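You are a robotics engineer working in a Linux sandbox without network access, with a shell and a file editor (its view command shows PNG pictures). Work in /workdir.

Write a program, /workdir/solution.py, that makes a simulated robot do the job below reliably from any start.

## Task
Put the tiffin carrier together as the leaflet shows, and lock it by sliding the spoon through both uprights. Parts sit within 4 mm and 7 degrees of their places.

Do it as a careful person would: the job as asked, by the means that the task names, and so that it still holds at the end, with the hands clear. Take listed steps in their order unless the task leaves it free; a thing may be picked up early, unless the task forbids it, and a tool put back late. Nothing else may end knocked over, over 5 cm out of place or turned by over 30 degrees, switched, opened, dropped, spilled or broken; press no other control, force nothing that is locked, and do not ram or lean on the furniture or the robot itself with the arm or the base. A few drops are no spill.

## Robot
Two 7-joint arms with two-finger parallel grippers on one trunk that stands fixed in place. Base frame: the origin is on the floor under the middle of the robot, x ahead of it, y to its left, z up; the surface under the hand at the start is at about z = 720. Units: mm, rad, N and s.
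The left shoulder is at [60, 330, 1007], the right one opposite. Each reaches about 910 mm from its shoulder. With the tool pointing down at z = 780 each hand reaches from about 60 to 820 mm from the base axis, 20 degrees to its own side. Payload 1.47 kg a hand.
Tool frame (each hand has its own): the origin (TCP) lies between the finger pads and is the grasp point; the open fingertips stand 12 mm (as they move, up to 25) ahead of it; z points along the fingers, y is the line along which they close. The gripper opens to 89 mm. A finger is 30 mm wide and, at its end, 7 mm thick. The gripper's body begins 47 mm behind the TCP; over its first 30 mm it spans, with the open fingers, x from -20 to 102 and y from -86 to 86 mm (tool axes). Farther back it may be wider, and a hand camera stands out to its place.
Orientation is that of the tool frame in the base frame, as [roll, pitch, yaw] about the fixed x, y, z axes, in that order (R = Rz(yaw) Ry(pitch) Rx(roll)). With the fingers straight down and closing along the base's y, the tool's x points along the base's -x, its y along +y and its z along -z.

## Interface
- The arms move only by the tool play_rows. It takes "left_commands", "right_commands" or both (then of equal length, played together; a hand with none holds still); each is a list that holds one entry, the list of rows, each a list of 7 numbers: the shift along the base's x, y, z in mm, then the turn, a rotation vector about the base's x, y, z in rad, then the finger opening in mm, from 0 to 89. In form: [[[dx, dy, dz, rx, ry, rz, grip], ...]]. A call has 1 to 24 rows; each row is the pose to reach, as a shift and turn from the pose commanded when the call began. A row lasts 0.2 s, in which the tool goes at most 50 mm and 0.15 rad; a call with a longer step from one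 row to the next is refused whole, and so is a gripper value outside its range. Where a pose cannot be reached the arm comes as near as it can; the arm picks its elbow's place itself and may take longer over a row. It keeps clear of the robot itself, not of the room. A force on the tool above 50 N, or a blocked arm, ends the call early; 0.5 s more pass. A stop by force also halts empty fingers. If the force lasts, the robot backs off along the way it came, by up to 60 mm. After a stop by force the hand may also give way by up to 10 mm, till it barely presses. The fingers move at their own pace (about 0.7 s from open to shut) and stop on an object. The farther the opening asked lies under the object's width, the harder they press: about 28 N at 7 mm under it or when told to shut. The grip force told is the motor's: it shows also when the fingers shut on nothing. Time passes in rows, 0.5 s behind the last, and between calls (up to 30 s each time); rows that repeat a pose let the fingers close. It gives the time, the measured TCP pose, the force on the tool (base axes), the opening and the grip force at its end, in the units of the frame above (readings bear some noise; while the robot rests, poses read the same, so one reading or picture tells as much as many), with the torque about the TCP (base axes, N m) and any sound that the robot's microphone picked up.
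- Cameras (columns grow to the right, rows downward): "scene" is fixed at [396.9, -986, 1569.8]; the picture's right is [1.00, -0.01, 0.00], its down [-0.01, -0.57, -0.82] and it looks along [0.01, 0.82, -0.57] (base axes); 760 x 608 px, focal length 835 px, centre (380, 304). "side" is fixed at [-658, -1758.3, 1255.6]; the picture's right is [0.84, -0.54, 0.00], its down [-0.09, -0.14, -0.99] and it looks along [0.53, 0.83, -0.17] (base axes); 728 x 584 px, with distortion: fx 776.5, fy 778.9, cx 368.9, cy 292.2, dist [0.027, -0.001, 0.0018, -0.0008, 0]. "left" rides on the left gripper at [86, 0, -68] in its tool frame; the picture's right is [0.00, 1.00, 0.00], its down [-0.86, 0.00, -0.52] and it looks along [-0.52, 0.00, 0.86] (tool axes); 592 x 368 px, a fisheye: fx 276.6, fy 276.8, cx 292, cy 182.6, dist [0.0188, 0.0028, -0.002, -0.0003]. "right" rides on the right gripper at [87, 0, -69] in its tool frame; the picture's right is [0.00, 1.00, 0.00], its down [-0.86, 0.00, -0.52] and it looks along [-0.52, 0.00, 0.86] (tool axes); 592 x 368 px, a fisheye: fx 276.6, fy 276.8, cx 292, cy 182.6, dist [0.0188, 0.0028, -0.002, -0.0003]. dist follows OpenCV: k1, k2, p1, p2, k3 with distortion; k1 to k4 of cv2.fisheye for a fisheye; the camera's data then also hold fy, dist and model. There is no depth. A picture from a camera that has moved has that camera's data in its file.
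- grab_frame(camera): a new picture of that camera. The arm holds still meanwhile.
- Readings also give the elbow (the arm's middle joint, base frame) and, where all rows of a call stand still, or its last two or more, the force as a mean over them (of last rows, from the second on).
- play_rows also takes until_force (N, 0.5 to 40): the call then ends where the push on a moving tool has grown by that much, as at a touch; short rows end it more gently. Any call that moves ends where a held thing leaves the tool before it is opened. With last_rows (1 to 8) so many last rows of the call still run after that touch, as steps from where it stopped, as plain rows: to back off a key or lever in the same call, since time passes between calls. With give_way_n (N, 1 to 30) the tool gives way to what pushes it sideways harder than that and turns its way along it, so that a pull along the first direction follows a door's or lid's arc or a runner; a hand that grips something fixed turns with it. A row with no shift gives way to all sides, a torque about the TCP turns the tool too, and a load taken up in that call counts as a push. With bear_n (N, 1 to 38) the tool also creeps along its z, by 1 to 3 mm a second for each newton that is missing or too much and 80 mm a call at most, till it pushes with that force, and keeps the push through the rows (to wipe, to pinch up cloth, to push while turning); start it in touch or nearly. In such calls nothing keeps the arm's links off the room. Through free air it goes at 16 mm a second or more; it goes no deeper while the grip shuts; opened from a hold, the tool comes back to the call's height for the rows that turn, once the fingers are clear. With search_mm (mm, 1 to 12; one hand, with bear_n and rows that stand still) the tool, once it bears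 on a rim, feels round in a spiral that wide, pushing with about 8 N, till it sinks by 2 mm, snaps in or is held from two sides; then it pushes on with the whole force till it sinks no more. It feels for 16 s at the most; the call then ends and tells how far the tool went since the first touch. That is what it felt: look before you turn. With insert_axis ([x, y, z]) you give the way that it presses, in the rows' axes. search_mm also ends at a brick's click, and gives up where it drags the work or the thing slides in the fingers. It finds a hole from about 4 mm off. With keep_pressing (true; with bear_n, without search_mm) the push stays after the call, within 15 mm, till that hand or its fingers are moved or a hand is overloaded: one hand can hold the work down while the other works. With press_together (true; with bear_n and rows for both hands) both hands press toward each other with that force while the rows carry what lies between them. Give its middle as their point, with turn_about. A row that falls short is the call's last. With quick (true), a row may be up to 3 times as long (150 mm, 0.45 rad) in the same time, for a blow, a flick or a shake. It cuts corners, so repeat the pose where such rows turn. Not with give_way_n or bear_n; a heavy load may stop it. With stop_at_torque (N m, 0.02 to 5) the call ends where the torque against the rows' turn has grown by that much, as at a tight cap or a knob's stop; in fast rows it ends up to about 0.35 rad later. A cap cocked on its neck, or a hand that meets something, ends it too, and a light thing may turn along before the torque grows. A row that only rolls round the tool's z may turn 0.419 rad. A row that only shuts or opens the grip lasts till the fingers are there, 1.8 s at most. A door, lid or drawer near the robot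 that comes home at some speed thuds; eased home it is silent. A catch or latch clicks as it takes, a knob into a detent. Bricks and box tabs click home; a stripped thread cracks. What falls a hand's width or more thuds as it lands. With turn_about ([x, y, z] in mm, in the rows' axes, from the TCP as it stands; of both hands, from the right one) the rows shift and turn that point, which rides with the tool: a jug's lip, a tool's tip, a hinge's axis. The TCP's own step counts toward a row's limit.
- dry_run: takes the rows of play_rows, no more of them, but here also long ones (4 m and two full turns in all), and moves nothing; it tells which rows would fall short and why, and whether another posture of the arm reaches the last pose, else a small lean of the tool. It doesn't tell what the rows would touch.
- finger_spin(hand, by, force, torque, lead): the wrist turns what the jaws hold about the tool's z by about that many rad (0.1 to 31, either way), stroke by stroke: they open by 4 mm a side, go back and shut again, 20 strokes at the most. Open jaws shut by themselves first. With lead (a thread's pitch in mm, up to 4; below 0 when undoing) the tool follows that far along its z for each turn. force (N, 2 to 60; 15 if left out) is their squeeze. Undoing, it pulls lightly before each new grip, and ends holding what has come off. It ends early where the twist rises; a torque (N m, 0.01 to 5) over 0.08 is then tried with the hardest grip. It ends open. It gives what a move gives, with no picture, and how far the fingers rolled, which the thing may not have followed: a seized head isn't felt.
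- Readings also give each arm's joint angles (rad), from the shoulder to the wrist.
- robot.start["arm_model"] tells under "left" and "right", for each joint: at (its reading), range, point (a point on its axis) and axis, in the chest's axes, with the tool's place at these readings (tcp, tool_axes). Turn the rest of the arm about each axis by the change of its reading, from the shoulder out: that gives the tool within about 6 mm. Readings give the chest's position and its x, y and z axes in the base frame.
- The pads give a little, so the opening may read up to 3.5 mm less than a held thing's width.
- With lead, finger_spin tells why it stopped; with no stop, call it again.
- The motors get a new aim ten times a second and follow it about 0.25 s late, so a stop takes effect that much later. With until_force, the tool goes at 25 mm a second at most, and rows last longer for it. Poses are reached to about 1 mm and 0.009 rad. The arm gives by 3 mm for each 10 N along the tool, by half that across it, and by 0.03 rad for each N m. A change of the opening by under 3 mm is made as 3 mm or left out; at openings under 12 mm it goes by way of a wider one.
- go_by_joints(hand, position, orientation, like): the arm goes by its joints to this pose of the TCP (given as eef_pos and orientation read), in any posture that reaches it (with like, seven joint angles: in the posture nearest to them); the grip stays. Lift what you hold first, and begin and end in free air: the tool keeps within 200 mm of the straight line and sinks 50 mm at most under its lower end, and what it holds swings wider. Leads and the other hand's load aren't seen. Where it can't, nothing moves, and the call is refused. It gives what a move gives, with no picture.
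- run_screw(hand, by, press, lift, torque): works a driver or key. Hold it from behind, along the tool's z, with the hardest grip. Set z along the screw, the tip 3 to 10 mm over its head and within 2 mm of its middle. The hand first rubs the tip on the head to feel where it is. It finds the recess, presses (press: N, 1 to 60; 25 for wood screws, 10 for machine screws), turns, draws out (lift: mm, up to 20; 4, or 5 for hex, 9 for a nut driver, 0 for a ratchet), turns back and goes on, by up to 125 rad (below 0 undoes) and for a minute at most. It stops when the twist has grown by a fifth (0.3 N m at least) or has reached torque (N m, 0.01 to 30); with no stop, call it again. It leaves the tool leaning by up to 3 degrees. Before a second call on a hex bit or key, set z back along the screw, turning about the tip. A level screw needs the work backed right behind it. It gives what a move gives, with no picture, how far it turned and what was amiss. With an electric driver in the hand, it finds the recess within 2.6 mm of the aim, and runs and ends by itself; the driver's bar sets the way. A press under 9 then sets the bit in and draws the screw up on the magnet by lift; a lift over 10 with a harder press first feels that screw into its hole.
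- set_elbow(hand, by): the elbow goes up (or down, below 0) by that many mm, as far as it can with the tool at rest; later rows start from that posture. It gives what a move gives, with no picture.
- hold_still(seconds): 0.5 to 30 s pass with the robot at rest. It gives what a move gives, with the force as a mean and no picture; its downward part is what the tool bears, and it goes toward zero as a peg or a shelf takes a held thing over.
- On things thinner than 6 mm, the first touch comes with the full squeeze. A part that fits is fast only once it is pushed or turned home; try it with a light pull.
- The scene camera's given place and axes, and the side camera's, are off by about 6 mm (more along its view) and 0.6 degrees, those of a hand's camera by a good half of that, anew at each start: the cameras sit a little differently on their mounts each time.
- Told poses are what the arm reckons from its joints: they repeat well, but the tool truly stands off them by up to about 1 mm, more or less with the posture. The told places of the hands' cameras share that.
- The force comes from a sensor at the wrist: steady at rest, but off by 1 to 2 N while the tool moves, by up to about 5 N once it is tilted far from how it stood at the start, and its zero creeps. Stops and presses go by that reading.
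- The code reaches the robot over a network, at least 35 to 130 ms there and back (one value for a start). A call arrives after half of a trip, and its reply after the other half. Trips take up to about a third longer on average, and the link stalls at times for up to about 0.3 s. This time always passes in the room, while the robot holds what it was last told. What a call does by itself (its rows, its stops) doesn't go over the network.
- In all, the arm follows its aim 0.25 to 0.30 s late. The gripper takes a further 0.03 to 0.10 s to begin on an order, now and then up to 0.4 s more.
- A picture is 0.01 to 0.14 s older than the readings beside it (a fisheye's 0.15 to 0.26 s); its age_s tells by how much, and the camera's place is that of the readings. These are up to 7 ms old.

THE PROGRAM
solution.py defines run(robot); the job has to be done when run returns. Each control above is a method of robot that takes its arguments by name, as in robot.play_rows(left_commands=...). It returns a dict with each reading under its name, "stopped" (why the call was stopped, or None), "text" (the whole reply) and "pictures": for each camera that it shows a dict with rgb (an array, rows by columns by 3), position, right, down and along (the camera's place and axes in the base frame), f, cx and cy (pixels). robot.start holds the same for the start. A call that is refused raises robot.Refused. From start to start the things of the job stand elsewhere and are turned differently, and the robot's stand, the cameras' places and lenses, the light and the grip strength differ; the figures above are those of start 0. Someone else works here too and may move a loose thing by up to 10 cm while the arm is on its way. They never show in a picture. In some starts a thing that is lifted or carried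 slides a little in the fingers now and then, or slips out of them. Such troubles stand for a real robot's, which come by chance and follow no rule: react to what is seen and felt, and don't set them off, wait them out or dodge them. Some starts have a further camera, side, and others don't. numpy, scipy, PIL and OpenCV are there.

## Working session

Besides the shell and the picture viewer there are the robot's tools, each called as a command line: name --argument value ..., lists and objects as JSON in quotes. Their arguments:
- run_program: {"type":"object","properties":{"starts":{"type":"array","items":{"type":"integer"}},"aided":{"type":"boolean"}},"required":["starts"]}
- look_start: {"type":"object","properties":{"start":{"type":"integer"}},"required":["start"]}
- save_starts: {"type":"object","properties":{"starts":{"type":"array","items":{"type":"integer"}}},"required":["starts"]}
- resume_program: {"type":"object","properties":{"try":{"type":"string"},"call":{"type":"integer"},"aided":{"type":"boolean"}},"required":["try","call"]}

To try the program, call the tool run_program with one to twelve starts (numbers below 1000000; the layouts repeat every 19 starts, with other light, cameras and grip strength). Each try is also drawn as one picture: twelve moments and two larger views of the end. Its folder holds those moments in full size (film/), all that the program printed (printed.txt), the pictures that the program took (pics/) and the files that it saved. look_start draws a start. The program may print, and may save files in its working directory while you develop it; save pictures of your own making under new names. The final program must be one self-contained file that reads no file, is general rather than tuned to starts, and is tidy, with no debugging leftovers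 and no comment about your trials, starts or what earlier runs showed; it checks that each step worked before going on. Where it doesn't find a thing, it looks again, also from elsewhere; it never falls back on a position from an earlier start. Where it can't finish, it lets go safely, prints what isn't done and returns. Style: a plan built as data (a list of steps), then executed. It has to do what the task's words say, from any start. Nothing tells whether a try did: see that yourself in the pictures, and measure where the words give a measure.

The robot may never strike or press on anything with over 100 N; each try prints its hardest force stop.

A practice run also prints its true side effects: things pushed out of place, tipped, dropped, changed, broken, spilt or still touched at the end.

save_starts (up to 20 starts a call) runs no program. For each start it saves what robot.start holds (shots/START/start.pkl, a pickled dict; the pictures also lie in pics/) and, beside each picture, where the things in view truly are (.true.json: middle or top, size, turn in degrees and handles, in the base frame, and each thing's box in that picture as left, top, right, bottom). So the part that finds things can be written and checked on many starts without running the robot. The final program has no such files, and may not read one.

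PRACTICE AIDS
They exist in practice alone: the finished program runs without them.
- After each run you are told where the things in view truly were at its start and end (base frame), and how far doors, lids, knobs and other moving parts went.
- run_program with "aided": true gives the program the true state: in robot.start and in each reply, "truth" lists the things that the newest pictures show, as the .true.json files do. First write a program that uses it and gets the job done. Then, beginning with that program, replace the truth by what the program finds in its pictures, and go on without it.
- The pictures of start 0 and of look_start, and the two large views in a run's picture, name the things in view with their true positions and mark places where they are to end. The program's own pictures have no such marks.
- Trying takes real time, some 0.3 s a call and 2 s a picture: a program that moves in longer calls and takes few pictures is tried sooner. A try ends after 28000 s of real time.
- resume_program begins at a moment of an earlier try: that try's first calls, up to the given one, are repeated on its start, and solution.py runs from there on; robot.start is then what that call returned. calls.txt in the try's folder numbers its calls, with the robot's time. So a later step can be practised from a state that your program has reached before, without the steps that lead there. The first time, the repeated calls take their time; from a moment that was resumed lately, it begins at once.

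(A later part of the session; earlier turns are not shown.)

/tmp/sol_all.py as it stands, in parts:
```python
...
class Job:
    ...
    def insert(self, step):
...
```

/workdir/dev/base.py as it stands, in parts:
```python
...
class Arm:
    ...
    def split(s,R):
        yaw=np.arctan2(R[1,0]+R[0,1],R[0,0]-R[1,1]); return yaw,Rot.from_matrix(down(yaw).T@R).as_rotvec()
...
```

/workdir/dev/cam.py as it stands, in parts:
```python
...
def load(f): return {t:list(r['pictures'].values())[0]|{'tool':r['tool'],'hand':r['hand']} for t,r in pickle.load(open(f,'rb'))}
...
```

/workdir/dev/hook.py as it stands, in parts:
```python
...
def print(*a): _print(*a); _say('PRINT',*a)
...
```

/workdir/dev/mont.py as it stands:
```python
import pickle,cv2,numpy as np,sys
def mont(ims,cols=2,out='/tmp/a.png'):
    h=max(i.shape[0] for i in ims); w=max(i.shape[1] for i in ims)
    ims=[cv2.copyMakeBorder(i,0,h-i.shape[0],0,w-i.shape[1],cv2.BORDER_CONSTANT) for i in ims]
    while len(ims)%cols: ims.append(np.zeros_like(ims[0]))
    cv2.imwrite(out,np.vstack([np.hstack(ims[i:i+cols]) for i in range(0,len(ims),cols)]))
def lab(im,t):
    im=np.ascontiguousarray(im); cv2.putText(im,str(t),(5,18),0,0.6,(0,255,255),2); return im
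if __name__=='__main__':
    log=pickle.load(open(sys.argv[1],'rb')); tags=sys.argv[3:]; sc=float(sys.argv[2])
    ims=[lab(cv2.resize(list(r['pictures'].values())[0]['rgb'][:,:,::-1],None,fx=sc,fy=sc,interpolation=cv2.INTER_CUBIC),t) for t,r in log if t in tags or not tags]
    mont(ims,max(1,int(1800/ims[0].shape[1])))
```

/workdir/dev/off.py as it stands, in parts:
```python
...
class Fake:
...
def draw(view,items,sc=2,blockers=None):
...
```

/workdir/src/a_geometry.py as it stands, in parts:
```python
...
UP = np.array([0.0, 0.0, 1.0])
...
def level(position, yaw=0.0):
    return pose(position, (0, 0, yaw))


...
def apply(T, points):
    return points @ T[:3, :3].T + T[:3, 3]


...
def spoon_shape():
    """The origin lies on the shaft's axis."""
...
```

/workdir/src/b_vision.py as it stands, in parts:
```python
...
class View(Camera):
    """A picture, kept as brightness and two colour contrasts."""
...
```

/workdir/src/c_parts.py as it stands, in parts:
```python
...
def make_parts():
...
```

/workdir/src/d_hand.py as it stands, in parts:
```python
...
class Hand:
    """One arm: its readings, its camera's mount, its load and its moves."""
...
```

```bash
cd /workdir; cut -c1-200 runs/010_start0/log.txt | head -175
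```

```text
18 42s spot carrier [0, 1, 2, 3, 4, 5] True 0.65/0.65/562 0.18/0.11/234 [447.5 163.7 720.0] 70.7 err [-0.5 -0.3 -0.0] yaw -0.3 tilt 0.0/0
18 42s spot deep tin [0, 1, 2, 3, 4, 5] True 0.54/0.49/311 [357.9 400.9 720.0] 11.4 err [-0.1 -0.1 -0.0] yaw 0.4 tilt 0.0/0
18 42s spot medium tin [0, 1, 2, 3, 4, 5] True 0.62/0.56/363 0.17/0.10/445 [347.2 -194.1 720.0] 7.7 err [-0.8 -0.1 0.0] yaw -0.3 tilt 0.0/0
18 42s spot shallow tin [0, 1, 2, 3, 4, 5] True 0.57/0.47/173 [450.5 562.0 720.0] 66.8 err [0.5 -1.0 -0.0] yaw -0.2 tilt 0.0/0
18 42s spot lid [0, 1, 2, 3, 4, 5] True 0.69/0.71/194 0.19/0.32/199 [404.2 -9.5 720.0] 0.1 err [-0.8 -0.5 0.0] yaw 0.0 tilt 0.0/0
18 42s spot handle [0, 1, 2, 3, 4, 5] True 0.58/0.51/707 0.27/0.29/477 [605.3 -4.3 720.0] 140.4 err [-1.7 -0.3 0.3] yaw -0.6 tilt 0.0/0
18 42s spot spoon [0, 1, 2, 3, 4, 5] True 0.65/0.63/271 0.45/0.35/105 [579.3 351.0 745.6] -89.8 err [-0.7 -0.0 0.0] yaw 0.2 tilt 0.0/0
18 42s spot carrier [0, 1, 2, 3, 4, 5] True 0.70/0.71/561 [448.3 164.0 720.0] 70.8 err [0.3 -0.0 -0.0] yaw -0.2 tilt 0.0/0
18 42s spot deep tin [0, 1, 2, 3, 4, 5] True 0.60/0.53/309 [358.0 401.4 720.0] 11.2 err [0.0 0.4 -0.0] yaw 0.2 tilt 0.0/0
18 42s spot medium tin [0, 1, 2, 3, 4, 5] True 0.64/0.58/366 [346.8 -194.5 720.0] 7.6 err [-1.2 -0.5 -0.0] yaw -0.4 tilt 0.0/0
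18 42s spot shallow tin [0, 1, 2, 3, 4, 5] True 0.58/0.47/171 [450.4 563.6 720.0] 67.2 err [0.4 0.6 -0.0] yaw 0.2 tilt 0.0/0
18 42s spot lid [0, 1, 2, 3, 4, 5] True 0.76/0.75/196 [404.1 -9.4 720.0] 0.2 err [-0.9 -0.4 -0.0] yaw -0.0 tilt 0.0/0
18 42s spot handle [0, 1, 2, 3, 4, 5] True 0.60/0.53/704 [605.2 -4.0 720.0] 140.4 err [-1.8 0.0 0.3] yaw -0.6 tilt 0.0/0
18 42s spot spoon [0, 1, 2, 3, 4, 5] True 0.73/0.66/271 [579.8 351.8 745.6] -90.0 err [-0.2 0.8 0.0] yaw -0.0 tilt 0.0/0
20 73s === grasp deep tin left [0.0 51.0 61.0] [0.00 -0.00 -1.00] twin 0
24 84s spot deep tin [6] True 0.60/0.62/212 0.59/0.61/213 [358.3 401.2 720.0] 11.3 err [0.3 0.2 0.0] yaw 0.3 tilt 0.0/0
27 89s spot deep tin [7] True 0.68/0.67/196 [358.6 401.6 720.0] 11.1 err [0.6 0.6 0.0] yaw 0.1 tilt 0.0/0
31 93s hold 8 deep tin n 26 0.64/0.71/189 0.63/0.71/190 [0.3 49.9 61.0] [-0.1 -0.3 0.7] w 4.7 err [-0.1 -0.0 0.4] yaw 0.7 tilt 0.2/0
33 98s hold 9 deep tin n 2 0.70/0.66/191 0.69/0.66/192 [0.2 49.8 61.3] [0.1 -0.3 0.5] w 4.7 err [0.3 0.4 0.4] yaw 0.6 tilt 0.3/1
35 102s hold 10 deep tin n 2 0.66/0.59/191 0.65/0.60/192 [0.2 49.6 61.4] [0.3 -0.4 0.4] w 4.7 err [1.0 0.3 -0.4] yaw 0.6 tilt 0.4/0
35 102s spot carrier [10] True 0.72/0.76/242 0.72/0.75/243 [449.1 164.5 720.0] 70.2 err [1.1 0.5 -0.0] yaw -0.8 tilt 0.0/0
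35 102s spot carrier [9, 10] True 0.71/0.77/421 [448.7 164.6 720.0] 70.8 err [0.7 0.6 0.0] yaw -0.2 tilt 0.0/0
35 102s align 0.71/0.77/414 [448.5 164.7] 71.0 err [0.5 0.7 0.0] yaw -0.0 tilt 0.0/0
38 108s hold 11 deep tin n 2 0.68/0.66/192 0.68/0.66/193 [0.2 49.6 61.4] [0.3 -0.3 0.4] w 4.7 err [0.6 0.1 0.5] yaw -0.2 tilt 0.2/0
38 108s check 11 0.66/0.69/95 [0.3 -0.4]
38 108s align 0.70/0.75/516 [448.4 164.7] 71.1 err [0.4 0.7 0.0] yaw 0.1 tilt 0.0/0
41 112s hold 12 deep tin n 2 0.65/0.64/191 0.65/0.63/191 [0.2 49.6 61.4] [0.3 -0.3 0.4] w 4.7 err [0.9 0.7 0.1] yaw -0.2 tilt 0.2/0
41 112s check 12 0.67/0.70/118 [0.7 -0.9]
41 112s align 0.69/0.73/635 [448.3 164.7] 71.1 err [0.3 0.7 0.0] yaw 0.1 tilt 0.0/0
43 114s hold_still None [] [401.1 181.7 937.4] F [-0.30 0.50 -1.00] w 4.7
45 118s hold_still None [] [401.1 181.7 919.5] F [-0.40 0.30 -1.20] w 4.7
46 118s hold 13 deep tin n 2 0.64/0.62/183 0.64/0.61/183 [0.1 49.6 61.4] [0.3 -0.3 0.3] w 4.7 err [-0.1 0.8 0.2] yaw -0.3 tilt 0.3/0
46 118s check 13 0.70/0.72/115 [0.6 -0.7]
50 126s hold 14 deep tin n 2 0.61/0.51/144 0.62/0.50/143 [0.1 49.4 61.4] [0.4 -0.3 0.3] w 4.7 err [-0.1 1.2 -0.4] yaw 0.3 tilt 0.1/0
50 126s check 14 0.63/0.63/125 [0.5 -0.7]
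52 130s play_rows stopped in row 10 (left hand): the force on the tool changed by as much as was asked; the commanded pose now lies on the row's line, as far along as the tool got ["stopped in row 10 
52 130s let go [0.5 -0.0 4.1]
59 140s spot carrier [15, 16] True 0.72/0.73/362 [448.1 164.4 720.0] 71.4 err [0.0 0.4 0.0] yaw 0.4 tilt 0.0/0
59 140s align 0.72/0.73/362 [448.0 164.4] 71.4 err [0.0 0.4 0.0] yaw 0.4 tilt 0.0/0
59 140s home deep tin True 0.61/0.53 [0.9 0.3 4.4] tilt 0.3 err [0.0 0.3 0.4] yaw -0.2 tilt 0.3/0
59 140s PRINT The deep tin is in place.
60 140s === grasp medium tin left [0.0 -51.0 51.0] [0.00 -0.00 -1.00] twin 0
64 152s spot medium tin [17] True 0.60/0.59/215 0.59/0.59/215 [348.5 -194.1 720.0] 7.7 err [0.5 -0.1 -0.0] yaw -0.3 tilt 0.0/0
67 157s spot medium tin [18] False 0.05/0.04/200 [348.5 -194.1 720.0] 7.7 err [-8.5 -67.1 -0.0] yaw 0.7 tilt 0.0/0
67 157s PRINT Setback: the medium tin is not between the fingers.
69 160s === grasp medium tin left [0.0 -51.0 51.0] [0.00 -0.00 -1.00] twin 0
73 170s spot medium tin [19] True 0.65/0.62/232 0.15/0.27/200 [357.7 -126.5 720.0] 6.6 err [0.7 0.5 -0.0] yaw -0.4 tilt 0.0/0
73 170s PRINT Setback: the medium tin has been moved.
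75 174s === grasp medium tin left [0.0 -51.0 51.0] [0.00 -0.00 -1.00] twin 0
79 184s spot medium tin [20] True 0.61/0.56/216 0.60/0.53/216 [357.9 -126.8 720.0] 6.8 err [0.9 0.2 -0.0] yaw -0.2 tilt 0.0/0
82 190s spot medium tin [21] True 0.71/0.60/199 [357.7 -126.6 720.0] 6.8 err [0.7 0.4 -0.0] yaw -0.2 tilt 0.0/0
86 194s hold 22 medium tin n 26 0.72/0.62/198 0.70/0.61/196 [-0.0 -49.5 51.0] [-0.4 0.1 -0.0] w 4.7 err [0.6 0.8 -0.0] yaw -0.1 tilt 0.3/0
89 202s hold 23 medium tin n 2 0.71/0.73/197 0.71/0.74/198 [0.0 -49.5 51.5] [-0.5 -0.2 -0.0] w 4.7 err [0.6 0.5 -0.6] yaw 0.5 tilt 0.3/0
91 205s hold 24 medium tin n 2 0.69/0.65/197 0.69/0.65/197 [0.1 -49.5 51.6] [-0.5 -0.3 -0.0] w 4.7 err [-0.4 0.2 -0.9] yaw 0.4 tilt 0.3/0
91 205s spot carrier [24] True 0.56/0.61/248 0.55/0.61/248 [448.0 164.8 720.0] 70.4 err [-0.0 0.8 0.0] yaw -0.6 tilt 0.0/0
91 205s spot carrier [23, 24] True 0.63/0.67/576 [447.9 164.6 720.0] 71.0 err [-0.1 0.6 0.0] yaw 0.0 tilt 0.0/0
91 205s align 0.68/0.69/266 [448.3 164.3] 71.2 err [0.3 0.3 0.0] yaw 0.2 tilt 0.0/0
95 218s hold 25 medium tin n 2 0.74/0.74/197 0.73/0.74/198 [0.1 -49.6 51.1] [-0.3 -0.1 -0.2] w 4.7 err [0.2 1.1 0.1] yaw 0.0 tilt 0.5/1
95 218s check 25 0.60/0.64/150 [-0.1 0.3]
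95 218s align 0.68/0.69/363 [448.5 164.3] 71.5 err [0.5 0.3 0.0] yaw 0.5 tilt 0.0/0
98 222s hold 26 medium tin n 2 0.70/0.59/196 0.70/0.59/196 [-0.1 -49.6 51.0] [-0.3 0.1 -0.2] w 4.7 err [-0.2 0.3 0.5] yaw -0.4 tilt 0.3/0
98 222s check 26 0.62/0.68/174 [0.4 0.4]
98 222s align 0.68/0.69/445 [448.5 164.4] 71.5 err [0.5 0.4 0.0] yaw 0.5 tilt 0.0/0
100 225s hold_still None [] [496.3 148.7 937.2] F [-0.30 0.40 -1.20] w 4.7
102 229s hold_still None [] [496.0 148.5 919.2] F [-0.10 0.10 -0.90] w 4.7
103 229s hold 27 medium tin n 2 0.71/0.59/185 0.70/0.59/185 [-0.2 -49.6 50.9] [-0.3 0.2 -0.2] w 4.7 err [-0.5 -0.1 0.7] yaw -0.4 tilt 0.4/0
103 229s check 27 0.60/0.64/176 [0.0 0.0]
106 234s hold 28 medium tin n 2 0.66/0.54/141 0.66/0.54/141 [0.2 -49.6 50.8] [-0.3 -0.0 -0.1] w 4.7 err [0.4 1.1 0.4] yaw -0.3 tilt 0.3/0
106 234s check 28 0.58/0.59/245 [-0.2 -0.0]
108 238s play_rows stopped in row 8 (left hand): the force on the tool changed by as much as was asked; the commanded pose now lies on the row's line, as far along as the tool got ["stopped in row 8 (
108 238s let go [-0.7 -0.3 60.5]
115 248s spot carrier [29, 30] True 0.62/0.63/487 [448.5 164.5 720.0] 71.2 err [0.5 0.5 0.0] yaw 0.2 tilt 0.0/0
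115 248s align 0.65/0.67/329 [448.8 164.4] 70.9 err [0.8 0.4 0.0] yaw -0.1 tilt 0.0/0
115 248s home medium tin True 0.61/0.53 [-0.5 -1.4 59.6] tilt 1.0 err [0.5 0.6 -0.4] yaw -0.4 tilt 1.0/0
115 248s PRINT The medium tin is in place.
116 248s === grasp shallow tin left [0.0 51.0 41.0] [0.00 -0.00 -1.00] twin 0
120 261s spot shallow tin [31] True 0.64/0.59/210 0.60/0.46/212 [450.4 563.9 720.0] 66.7 err [0.4 0.9 -0.0] yaw -0.3 tilt 0.0/0
123 266s spot shallow tin [32] True 0.67/0.64/198 [450.2 563.6 720.0] 66.6 err [0.2 0.6 -0.0] yaw -0.4 tilt 0.0/0
127 270s hold 33 shallow tin n 26 0.62/0.51/190 0.53/0.48/196 [0.4 49.5 41.4] [0.3 -0.3 0.1] w 4.7 err [-0.6 0.5 0.5] yaw -0.3 tilt 0.6/0
129 276s hold 34 shallow tin n 2 0.69/0.70/191 0.69/0.69/191 [0.2 49.7 41.5] [0.3 -0.2 0.1] w 4.7 err [0.4 -0.2 0.0] yaw -0.3 tilt 0.4/1
131 279s hold 35 shallow tin n 2 0.69/0.64/190 0.68/0.65/191 [0.2 49.7 41.4] [0.2 -0.2 0.2] w 4.7 err [0.5 1.0 -0.5] yaw -0.2 tilt 0.4/1
131 279s spot carrier [35] True 0.63/0.60/414 0.63/0.60/414 [448.4 163.9 720.0] 70.3 err [0.4 -0.1 -0.0] yaw -0.7 tilt 0.0/0
131 279s spot carrier [34, 35] True 0.58/0.58/750 [448.8 164.1 720.0] 71.0 err [0.8 0.1 0.0] yaw -0.0 tilt 0.0/0
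131 279s align 0.62/0.64/283 [447.9 164.5] 71.8 err [-0.1 0.5 0.0] yaw 0.8 tilt 0.0/0
134 289s hold 36 shallow tin n 2 0.73/0.75/191 0.73/0.75/191 [0.2 49.6 41.5] [0.3 -0.2 0.2] w 4.7 err [-0.1 0.7 -0.2] yaw 0.4 tilt 0.2/0
134 289s check 36 0.50/0.42/233 [1.7 -0.7]
134 289s align 0.61/0.62/326 [448.6 164.3] 71.2 err [0.6 0.3 0.0] yaw 0.2 tilt 0.0/0
137 293s hold 37 shallow tin n 2 0.68/0.62/190 0.68/0.62/190 [0.3 49.6 41.4] [0.3 -0.2 0.2] w 4.7 err [0.4 0.4 -0.1] yaw -0.0 tilt 0.1/0
137 293s check 37 0.55/0.53/263 [0.9 -0.6]
137 293s align 0.62/0.64/426 [448.5 164.3] 71.3 err [0.5 0.3 0.0] yaw 0.3 tilt 0.0/0
139 295s hold_still None [] [401.3 180.6 938.1] F [-0.30 0.50 -0.80] w 4.7
141 300s hold_still None [] [401.4 180.4 919.7] F [-0.30 0.70 -0.90] w 4.7
142 300s hold 38 shallow tin n 2 0.67/0.62/178 0.67/0.62/178 [0.4 49.6 41.4] [0.2 -0.3 0.2] w 4.7 err [0.4 0.2 -0.7] yaw -0.0 tilt 0.1/0
142 300s check 38 0.53/0.51/269 [1.1 -0.5]
145 304s hold 39 shallow tin n 2 0.68/0.62/150 0.67/0.63/150 [0.4 49.6 41.4] [0.2 -0.3 0.2] w 4.7 err [0.6 0.4 0.1] yaw -0.0 tilt 0.0/0
145 304s check 39 0.49/0.54/338 [0.3 -0.2]
147 308s play_rows stopped in row 11 (left hand): the force on the tool changed by as much as was asked; the commanded pose now lies on the row's line, as far along as the tool got ["stopped in row 11
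147 308s let go [0.3 -0.0 106.1]
154 318s spot carrier [40, 41] True 0.58/0.56/642 [448.8 164.2 720.0] 71.2 err [0.8 0.2 0.0] yaw 0.2 tilt 0.0/0
154 318s align 0.60/0.61/302 [447.9 164.6] 71.9 err [-0.1 0.6 0.0] yaw 0.9 tilt 0.0/0
154 318s home shallow tin True 0.61/0.59 [-0.1 -0.6 105.7] tilt 0.2 err [0.3 0.3 -0.3] yaw -0.2 tilt 0.2/0
154 318s PRINT The shallow tin is in place.
155 318s === grasp lid left [0.0 0.0 35.5] [0.00 -0.00 -1.00] twin 0
159 332s spot lid [42] True 0.71/0.75/123 0.71/0.74/123 [405.2 -8.7 720.0] 0.4 err [0.2 0.3 0.0] yaw 0.0 tilt 0.0/0
162 337s spot lid [43] True 0.67/0.64/111 [405.6 -8.6 720.0] 1.0 err [0.6 0.4 0.0] yaw -0.0 tilt 0.0/0
166 341s hold 44 lid n 26 0.61/0.45/112 0.61/0.45/112 [-0.6 -0.1 35.2] [-0.1 0.4 0.1] w 21.6 err [0.9 0.2 0.1] yaw 0.0 tilt 0.3/0
168 347s hold 45 lid n 2 0.64/0.42/114 0.57/0.32/112 [0.0 -0.3 34.7] [0.1 0.5 0.1] w 21.6 err [0.4 1.8 1.5] yaw -0.0 tilt 0.3/0
170 351s hold 46 lid n 2 0.64/0.38/114 0.64/0.33/113 [-0.4 0.1 35.1] [0.3 0.7 0.1] w 21.6 err [0.2 0.3 0.5] yaw -0.0 tilt 0.7/0
170 351s spot carrier [46] True 0.57/0.54/503 0.57/0.54/503 [448.9 164.3 720.0] 71.3 err [0.9 0.3 0.0] yaw 0.3 tilt 0.0/0
170 351s spot carrier [45, 46] True 0.58/0.56/1003 [448.8 164.4 720.0] 71.0 err [0.8 0.4 0.0] yaw -0.0 tilt 0.0/0
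170 351s align 0.59/0.60/301 [448.6 164.5] 71.2 err [0.6 0.5 0.0] yaw 0.2 tilt 0.0/0
174 369s hold 47 lid n 2 0.70/0.52/111 0.69/0.53/114 [-0.1 -0.0 34.9] [0.1 0.7 0.1] w 21.6 err [-0.2 -0.5 0.8] yaw -0.0 tilt 0.2/1
174 369s check 47 0.56/0.47/286 [-0.4 -0.4]
174 369s align 0.57/0.59/345 [448.5 164.5] 71.4 err [0.5 0.5 0.0] yaw 0.4 tilt 0.0/0
177 372s hold 48 lid n 2 0.69/0.53/111 0.68/0.52/112 [-0.1 -0.0 34.9] [0.1 0.6 0.1] w 21.6 err [-0.2 -0.7 1.0] yaw 0.0 tilt 0.2/1
177 372s check 48 0.57/0.48/304 [0.2 -0.1]
177 372s align 0.57/0.58/397 [448.4 164.5] 71.5 err [0.4 0.5 0.0] yaw 0.5 tilt 0.0/0
179 375s hold_still None [] [449.1 164.4 955.0] F [-0.30 0.70 -0.70] w 21.6
181 380s hold_still None [] [448.9 164.8 936.5] F [-0.40 1.00 -0.60] w 21.6
182 380s hold 49 lid n 2 0.68/0.51/114 0.68/0.50/114 [-0.0 -0.1 34.9] [0.1 0.7 0.1] w 21.6 err [-0.5 -0.4 0.8] yaw 0.0 tilt 0.3/1
182 380s check 49 0.56/0.46/328 [0.2 -0.2]
185 383s hold 50 lid n 2 0.68/0.53/103 0.67/0.51/103 [-0.1 -0.0 34.9] [0.1 0.5 0.1] w 21.6 err [-0.8 -0.3 0.8] yaw 0.0 tilt 0.3/1
185 383s check 50 0.52/0.46/356 [0.1 -0.2]
187 387s play_rows stopped in row 10 (left hand): the force on the tool changed by as much as was asked; the commanded pose now lies on the row's line, as far along as the tool got ["stopped in row 10
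187 387s let go [0.3 -0.3 142.5]
194 397s spot carrier [51, 52] True 0.57/0.54/758 [448.2 164.2 720.0] 71.2 err [0.2 0.2 0.0] yaw 0.2 tilt 0.0/0
194 397s align 0.57/0.59/277 [448.2 164.0] 71.4 err [0.2 0.0 0.0] yaw 0.4 tilt 0.0/0
194 397s home lid True 0.78/0.86 [1.5 -0.3 141.6] tilt 0.5 err [0.1 0.2 -0.4] yaw -0.0 tilt 0.5/0
194 397s PRINT The lid is in place.
195 397s === grasp handle left [0.0 0.0 76.0] [0.00 -0.00 -1.00] twin 180
199 409s spot handle [53] True 0.70/0.64/306 0.47/0.32/301 [607.1 -3.5 720.0] 140.8 err [0.1 0.5 0.3] yaw -0.2 tilt 0.0/0
202 414s spot handle [54] True 0.68/0.69/365 [606.7 -3.5 720.0] 140.8 err [-0.3 0.5 0.3] yaw -0.2 tilt 0.0/0
206 418s hold 55 handle n 26 0.56/0.53/240 0.56/0.51/260 [-0.2 -0.4 76.3] [0.3 -0.1 0.0] w 15.6 err [0.5 -0.3 -0.2] yaw -0.1 tilt 0.3/0
209 427s hold 56 handle n 2 0.69/0.81/243 0.69/0.81/243 [-0.2 -0.5 76.2] [0.3 0.0 -0.0] w 15.6 err [0.5 0.6 -0.3] yaw -0.0 tilt 0.3/0
211 430s hold 57 handle n 2 0.66/0.76/242 0.65/0.77/244 [-0.2 -0.4 76.4] [0.2 -0.1 0.1] w 15.6 err [-0.1 0.4 0.1] yaw 0.6 tilt 0.3/0
211 430s spot carrier [57] True 0.57/0.55/472 0.57/0.54/474 [449.5 164.4 720.0] 70.8 err [1.5 0.4 0.0] yaw -0.2 tilt 0.0/0
211 430s spot carrier [56, 57] True 0.58/0.55/940 [449.0 164.5 720.0] 71.0 err [1.0 0.5 0.0] yaw 0.0 tilt 0.0/0
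211 430s align 0.59/0.60/265 [448.7 164.4] 71.3 err [0.7 0.4 0.0] yaw 0.3 tilt 0.0/0
214 443s hold 58 handle n 26 0.54/0.50/242 0.54/0.50/242 [-0.1 -0.5 76.1] [0.2 -0.1 -0.2] w 15.6 err [0.2 0.5 -0.4] yaw 0.4 tilt 0.3/0
214 443s check 58 0.49/0.37/224 [0.7 -0.2]
214 443s align 0.57/0.58/285 [448.4 164.6] 71.6 err [0.4 0.5 0.0] yaw 0.6 tilt 0.0/0
217 448s hold 59 handle n 2 0.56/0.62/240 0.55/0.58/241 [-0.7 -0.6 76.3] [0.3 0.2 -0.3] w 15.6 err [0.3 0.5 -0.8] yaw 0.3 tilt 0.1/0
217 448s check 59 0.51/0.39/240 [1.2 -0.1]
217 448s align 0.56/0.57/304 [448.4 164.5] 71.6 err [0.4 0.5 0.0] yaw 0.6 tilt 0.0/0
219 451s hold_still None [] [448.7 164.9 978.3] F [-0.20 1.20 -0.80] w 15.6
221 455s hold_still None [] [449.0 165.1 960.7] F [-0.30 1.00 -0.80] w 15.6
222 455s hold 60 handle n 2 0.57/0.66/235 0.57/0.65/234 [-1.1 -0.7 76.4] [0.4 0.3 -0.2] w 15.6 err [-0.4 0.4 -0.5] yaw -0.2 tilt 0.2/0
222 455s check 60 0.50/0.38/266 [1.1 -0.2]
224 461s play_rows stopped in row 18 (left hand): the force on the tool changed by as much as was asked; the commanded pose now lies on the row's line, as far along as the tool got ["stopped in row 18
224 461s let go [-0.4 0.3 150.9]
231 471s spot carrier [61, 62] True 0.54/0.49/930 [449.0 164.0 720.0] 71.1 err [1.0 0.0 0.0] yaw 0.1 tilt 0.0/0
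231 471s align 0.50/0.51/274 [449.1 163.9] 71.1 err [1.1 -0.1 0.0] yaw 0.1 tilt 0.0/0
231 471s home handle True 0.66/0.58 [0.4 0.1 151.0] tilt 0.3 err [0.1 0.4 0.3] yaw -0.3 tilt 0.3/0
231 471s PRINT The handle is in place.
232 471s === grasp spoon left [79.4 0.0 14.9] [-0.24 -0.00 -0.97] twin 0
237 486s spot spoon [63] True 0.79/0.74/103 0.79/0.74/103 [580.0 350.7 745.6] -89.9 err [-0.0 -0.3 0.0] yaw 0.1 tilt 0.0/0
240 492s spot spoon [64] True 0.77/0.76/89 [580.5 351.4 745.6] -90.0 err [0.5 0.4 0.0] yaw -0.0 tilt 0.0/0
244 496s hold 65 spoon n 26 0.74/0.74/75 0.74/0.74/75 [-73.3 1.0 33.2] [0.3 -13.5 0.9] w 26.8 err [0.1 -0.8 0.2] yaw -0.5 tilt 0.1/0
247 506s hold 66 spoon n 2 0.80/0.79/74 0.74/0.68/75 [-80.8 1.4 38.6] [-2.1 -13.0 0.5] w 26.8 err [-1.9 -7.8 -3.4] yaw -0.1 tilt 2.5/0
249 509s hold 67 spoon n 2 0.74/0.69/74 0.70/0.61/74 [-78.5 1.3 36.6] [0.7 -13.2 1.0] w 26.8 err [-1.5 -5.0 -2.3] yaw 0.1 tilt 0.4/0
249 509s spot carrier [67] True 0.58/0.50/729 0.58/0.51/729 [450.0 163.7 720.0] 71.6 err [2.0 -0.3 0.0] yaw 0.6 tilt 0.0/0
249 509s spot carrier [66, 67] True 0.51/0.48/1478 [449.2 164.3 720.0] 71.4 err [1.2 0.3 0.0] yaw 0.4 tilt 0.0/0
249 509s align 0.50/0.51/239 [448.9 164.3] 71.2 err [0.9 0.3 0.0] yaw 0.2 tilt 0.0/0
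252 532s hold 68 spoon n 2 0.88/0.84/73 0.88/0.84/74 [-78.4 1.3 36.8] [0.7 -13.6 1.0] w 26.8 err [-2.2 -4.8 -1.8] yaw 0.1 tilt 0.6/1
252 532s check 68 0.49/0.39/169 [-1.3 -1.3]
252 532s align 0.46/0.48/302 [448.8 164.3] 71.2 err [0.8 0.3 0.0] yaw 0.2 tilt 0.0/0
255 536s hold 69 spoon n 2 0.84/0.78/71 0.80/0.71/73 [-75.7 1.2 36.5] [1.1 -15.0 1.1] w 26.8 err [-0.8 -2.4 -1.9] yaw 0.1 tilt 1.5/1
255 536s check 69 0.48/0.43/195 [-0.5 -0.2]
255 536s align 0.47/0.49/371 [448.7 164.4] 71.3 err [0.7 0.4 0.0] yaw 0.3 tilt 0.0/0
257 540s hold_still None [] [526.8 394.3 912.5] F [-0.40 0.70 -0.50] w 26.8
259 544s hold_still None [] [520.5 377.2 912.6] F [-0.60 0.60 -0.60] w 26.8
260 544s hold 70 spoon n 2 0.82/0.76/72 0.81/0.74/72 [-75.9 1.2 36.4] [1.1 -14.9 1.0] w 26.8 err [-1.2 -3.1 -1.5] yaw 0.0 tilt 0.2/1
260 544s check 70 0.47/0.50/234 [-0.2 -0.2]
263 550s hold 71 spoon n 2 0.63/0.81/64 0.57/0.70/60 [-80.4 1.2 37.3] [0.9 -12.6 1.0] w 26.8 err [-2.2 -7.1 -1.6] yaw 0.4 tilt 2.3/1
263 550s check 71 0.51/0.54/439 [-0.4 0.4]
```

View /workdir/runs/010_start0/film.png

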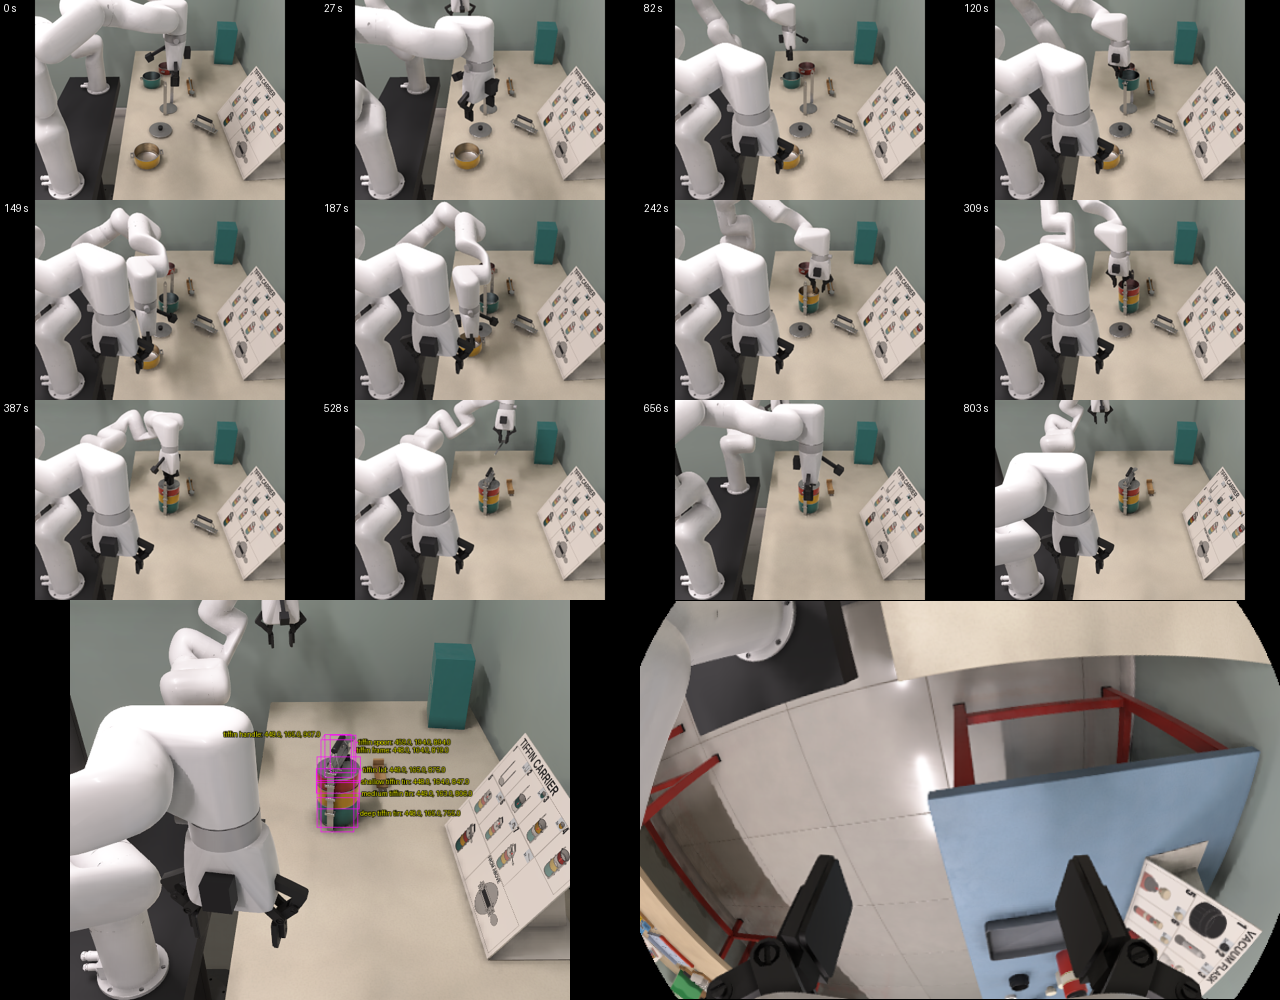

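```bash
cd /workdir; cut -c1-200 runs/010_start0/log.txt | sed -n 176,200p; cat > dev/rv.py <<'EOF'
import sys; sys.path.insert(0,'/workdir/dev')
from off import *
class Run:
    def __init__(s,name):
        d=glob.glob(f'/workdir/runs/{name}*')[0] if not name.startswith('/') else name
        if glob.glob(f'/workdir/runs/{name}'): d=f'/workdir/runs/{name}'
        s.start,s.rec=pickle.load(open(d+'/views.pkl','rb')); s.hands={k:Hand(Fake(s.start),k) for k in ('left','right')}; s.parts=make_parts()
        for r in s.rec: s.hands[r['hand']].mount=r['mount']
    def view(s,i):
        r=s.rec[i]; h=s.hands[r['hand']]; h.tool=r['tool']; h.opening=r['opening']; h.held=s.parts.get(r['held']); h.hold=r['hold']
        return View(h,cv2.imdecode(r['jpg'],1))
    def true(s,i,name):
        key=name.split()[0]; t=[t for t in s.rec[i]['truth'] if key in t['name']][0]
        dz={'spoon':-1.6,'lid':13,'handle':36.3,'frame':99,'deep tin':31,'medium tin':26,'shallow tin':21}[name]
        return level(np.array(t['centre'])-dz*UP,np.radians(t['yaw']))
    def items(s,i):
        r=s.rec[i]; it=[(s.parts[k].shape,T) for k,T in r['loose'].items() if T is not None and k!=r['held']]
        if r['carrier'] is not None: it.append((s.parts['frame'].shape,r['carrier']))
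        if r['held']: it.append((s.parts[r['held']].shape,r['tool']@s.rec[min(i+1,len(s.rec)-1)]['hold']))
        return it
if __name__=='__main__':
    R=Run(sys.argv[1]); sc=int(sys.argv[2]); ids=list(map(int,sys.argv[3:]))
    mont([lab(draw(R.view(i),R.items(i) if sc>0 else [],abs(sc),lambda v:v.own),i) for i in ids],max(1,3//abs(sc)+(abs(sc)==2)))
EOF
python3 - <<'EOF'
import sys; sys.path.insert(0,'/workdir/dev')
from rv import *
R=Run('010_start0'); ims=[]
for i in (64,65,66,69,70,71):
    v=R.view(i); v.rgb=(255*(v.rgb/255.)**.7).astype(np.uint8); T=R.rec[i]['tool']@R.rec[66]['hold'] if i>64 else R.rec[65]['loose']['spoon']
    ims.append(lab(draw(v,[(spoon_shape(),T)],5,lambda v:v.own)[950:,1170:1770],i))
mont(ims,3)
EOF
```

```text
265 554s hold_still None [] [489.1 284.8 916.0] F [-0.30 0.60 -0.30] w 26.8
267 558s hold_still None [] [483.4 267.8 915.4] F [-0.40 0.70 -0.70] w 26.8
268 558s hold 72 spoon n 2 0.61/0.76/55 0.61/0.76/58 [-80.6 1.5 37.0] [0.9 -12.2 1.2] w 26.8 err [-1.8 -7.4 -0.9] yaw 0.6 tilt 0.2/2
268 558s check 72 0.52/0.53/459 [0.0 0.2]
270 562s let go [18.7 -0.6 177.1]
277 572s spot carrier [73, 74] True 0.55/0.45/1094 [449.0 165.0 720.1] 71.8 err [1.0 1.0 0.1] yaw 0.8 tilt 0.0/0
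277 572s align 0.62/0.63/85 [447.3 164.7] 72.7 err [-0.7 0.7 0.1] yaw 1.7 tilt 0.0/0
277 572s home spoon False 0.45/0.06 [19.9 -1.6 176.2] tilt 1.0 err [-4.2 -10.8 0.7] yaw 0.2 tilt 1.0/0
277 572s PRINT The spoon is not at its place.
278 572s === grasp spoon left [83.5 0.0 16.0] [-0.41 -0.00 -0.91] twin 0
281 576s spot spoon [75] False 0.60/0.56/17 0.34/0.39/11 [455.2 181.9 897.1] 71.6 err [-3.9 -12.1 1.5] yaw -0.4 tilt 0.3/0
285 582s spot spoon [76, 77] True 0.50/0.33/152 0.33/0.10/284 [703.3 22.7 723.0] 93.9 err [244.3 -171.3 -172.6] yaw 21.9 tilt 0.0/0
285 582s PRINT Setback: the spoon was not where it had been.
287 585s === grasp spoon left [79.4 0.0 14.9] [-0.24 -0.00 -0.97] twin 0
291 597s spot spoon [78] False 0.32/0.21/180 0.28/0.23/130 [703.3 22.7 723.0] 93.9 err [244.3 -171.3 -172.6] yaw 21.9 tilt 0.0/0
295 602s spot spoon [79, 80] True 0.47/0.27/199 0.31/0.36/137 [706.4 24.3 723.0] 92.6 err [247.4 -169.7 -172.6] yaw 20.6 tilt 0.0/0
295 602s PRINT Setback: the spoon was not where it had been.
297 605s === grasp spoon left [79.4 0.0 14.9] [-0.24 -0.00 -0.97] twin 0
301 616s spot spoon [81] False 0.29/0.19/179 0.27/0.15/102 [706.4 24.3 723.0] 92.6 err [247.4 -169.7 -172.6] yaw 20.6 tilt 0.0/0
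305 621s spot spoon [82, 83] False 0.36/0.30/137 0.31/0.34/74 [706.4 24.3 723.0] 92.6 err [247.4 -169.7 -172.6] yaw 20.6 tilt 0.0/0
323 666s spot spoon [84, 85, 86, 87, 88, 89] True 0.57/0.39/273 0.43/0.39/146 [710.9 23.4 723.0] 92.2 err [251.9 -170.6 -172.6] yaw 20.2 tilt 0.0/0
323 666s PRINT Setback: the spoon was not where it had been.
326 680s === grasp spoon left [79.4 0.0 14.9] [-0.24 -0.00 -0.97] twin 0
331 696s spot spoon [90] False 0.41/0.13/172 0.32/0.21/180 [710.9 23.4 723.0] 92.2 err [251.9 -170.6 -172.6] yaw 20.2 tilt 0.0/0
335 700s spot spoon [91, 92] False 0.47/0.24/204 0.30/0.36/129 [710.9 23.4 723.0] 92.2 err [251.9 -170.6 -172.6] yaw 20.2 tilt 0.0/0
```

View /tmp/a.png

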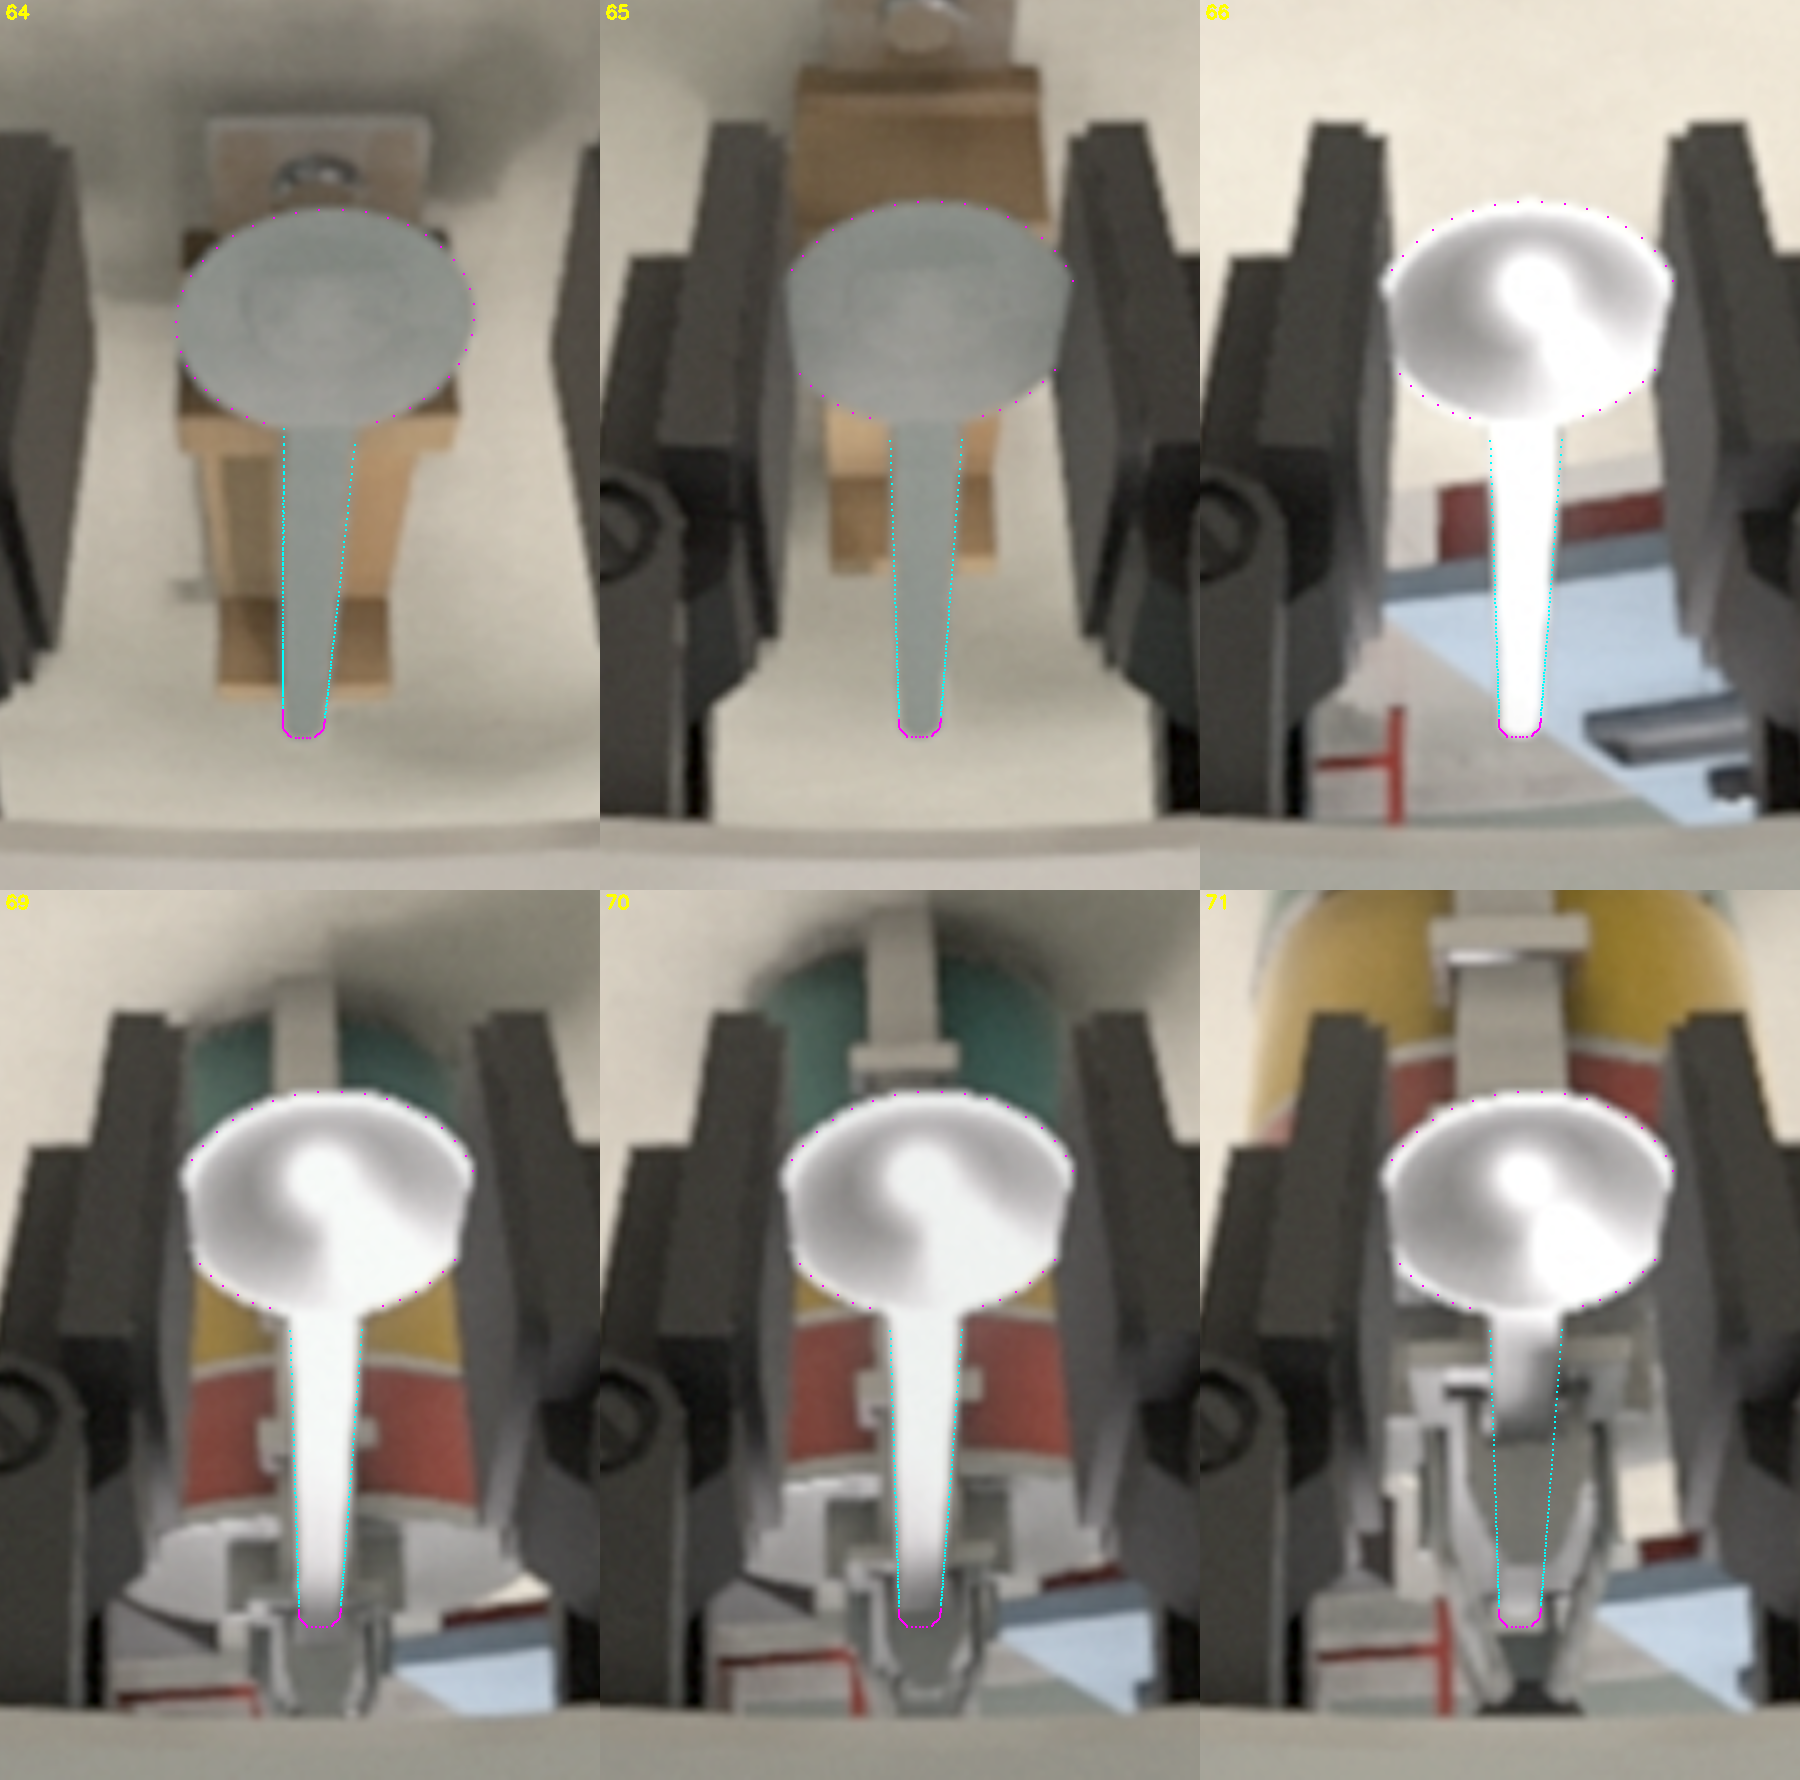

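```bash
cd /workdir; python3 - <<'EOF'
import sys; sys.path.insert(0,'/workdir/dev')
from rv import *
R=Run('010_start0'); ims=[]
for i in range(65,78):
    r=R.rec[i]; t=[t for t in r['truth'] if 'spoon' in t['name']]; f=[t for t in r['truth'] if 'frame' in t['name']]
    if t: print(i,t[0]['centre'],t[0]['yaw'],t[0]['tilt'],t[0]['foot_top_z'],f and f[0]['centre'],r['tool'][:3,3],apply(inv(r['tool']),np.array(t[0]['centre'])))
mont([lab(draw(R.view(i),[(spoon_shape(),R.true(i,'spoon'))],2,lambda v:v.own)[:,200:1000],i) for i in (72,73,74,75)],2)
EOF
sed -n '/^26[5-9]\|^27[0-4]/p' runs/010_start0/calls.txt | cut -c1-250
```

```text
65 [580.0, 352.0, 769.0] -89.0 0 [766.0, 772.0] [448.0, 164.0, 819.0] [580.7 272.2 785.9] [-73.59   1.08  35.17]
66 [577.0, 44.0, 983.0] 71.0 0 [980.0, 986.0] [448.0, 164.0, 819.0] [ 603.3  119.1 1000. ] [-73.46   0.61  34.99]
67 [276.0, 153.0, 983.0] 71.0 0 [979.0, 986.0] [448.0, 164.0, 819.0] [302.  228.3 999.7] [-73.61   0.96  34.72]
68 [510.0, 342.0, 897.0] 71.0 1 [893.0, 901.0] [448.0, 164.0, 819.0] [535.2 417.3 915. ] [-73.29   1.68  35.42]
69 [502.0, 321.0, 897.0] 71.0 1 [893.0, 901.0] [448.0, 164.0, 819.0] [527.8 396.3 914.4] [-73.31   1.16  35.54]
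70 [495.0, 302.0, 897.0] 71.0 1 [893.0, 901.0] [448.0, 164.0, 819.0] [520.4 377.2 912.6] [-72.6    1.27  35.66]
71 [462.0, 206.0, 897.0] 71.0 1 [893.0, 901.0] [448.0, 164.0, 819.0] [487.4 281.8 912.4] [-73.28   0.92  35.46]
72 [458.0, 193.0, 896.0] 71.0 2 [891.0, 902.0] [448.0, 164.0, 819.0] [483.4 267.9 915.5] [-73.03   0.7   36.09]
73 [459.0, 194.0, 894.0] 72.0 0 [891.0, 897.0] [448.0, 164.0, 819.0] [ 534.8   79.8 1000.1] [ 101.75 -111.78   84.84]
74 [459.0, 194.0, 894.0] 72.0 0 [891.0, 897.0] [448.0, 164.0, 819.0] [281.1 171.4 999.7] [102.36 157.74  89.28]
75 [459.0, 194.0, 894.0] 72.0 0 [891.0, 897.0] [448.0, 164.0, 819.0] [481.6 260.6 978.3] [-30.79  -0.14 105.38]
76 [459.0, 194.0, 894.0] 72.0 0 [891.0, 897.0] [448.0, 164.0, 819.0] [ 562.4  156.9 1000. ] [  44.74 -109.67   96.31]
77 [459.0, 194.0, 894.0] 72.0 0 [891.0, 897.0] [448.0, 164.0, 819.0] [353.4 226.1 999.9] [ 44.91 110.49  95.77]
265 553.8 s hold_still
266 557.0 s play_rows
267 558.1 s hold_still
268 558.2 s grab_frame
269 559.6 s play_rows
270 561.6 s play_rows
271 562.8 s play_rows
272 565.1 s play_rows
273 566.3 s play_rows
274 569.2 s play_rows
```

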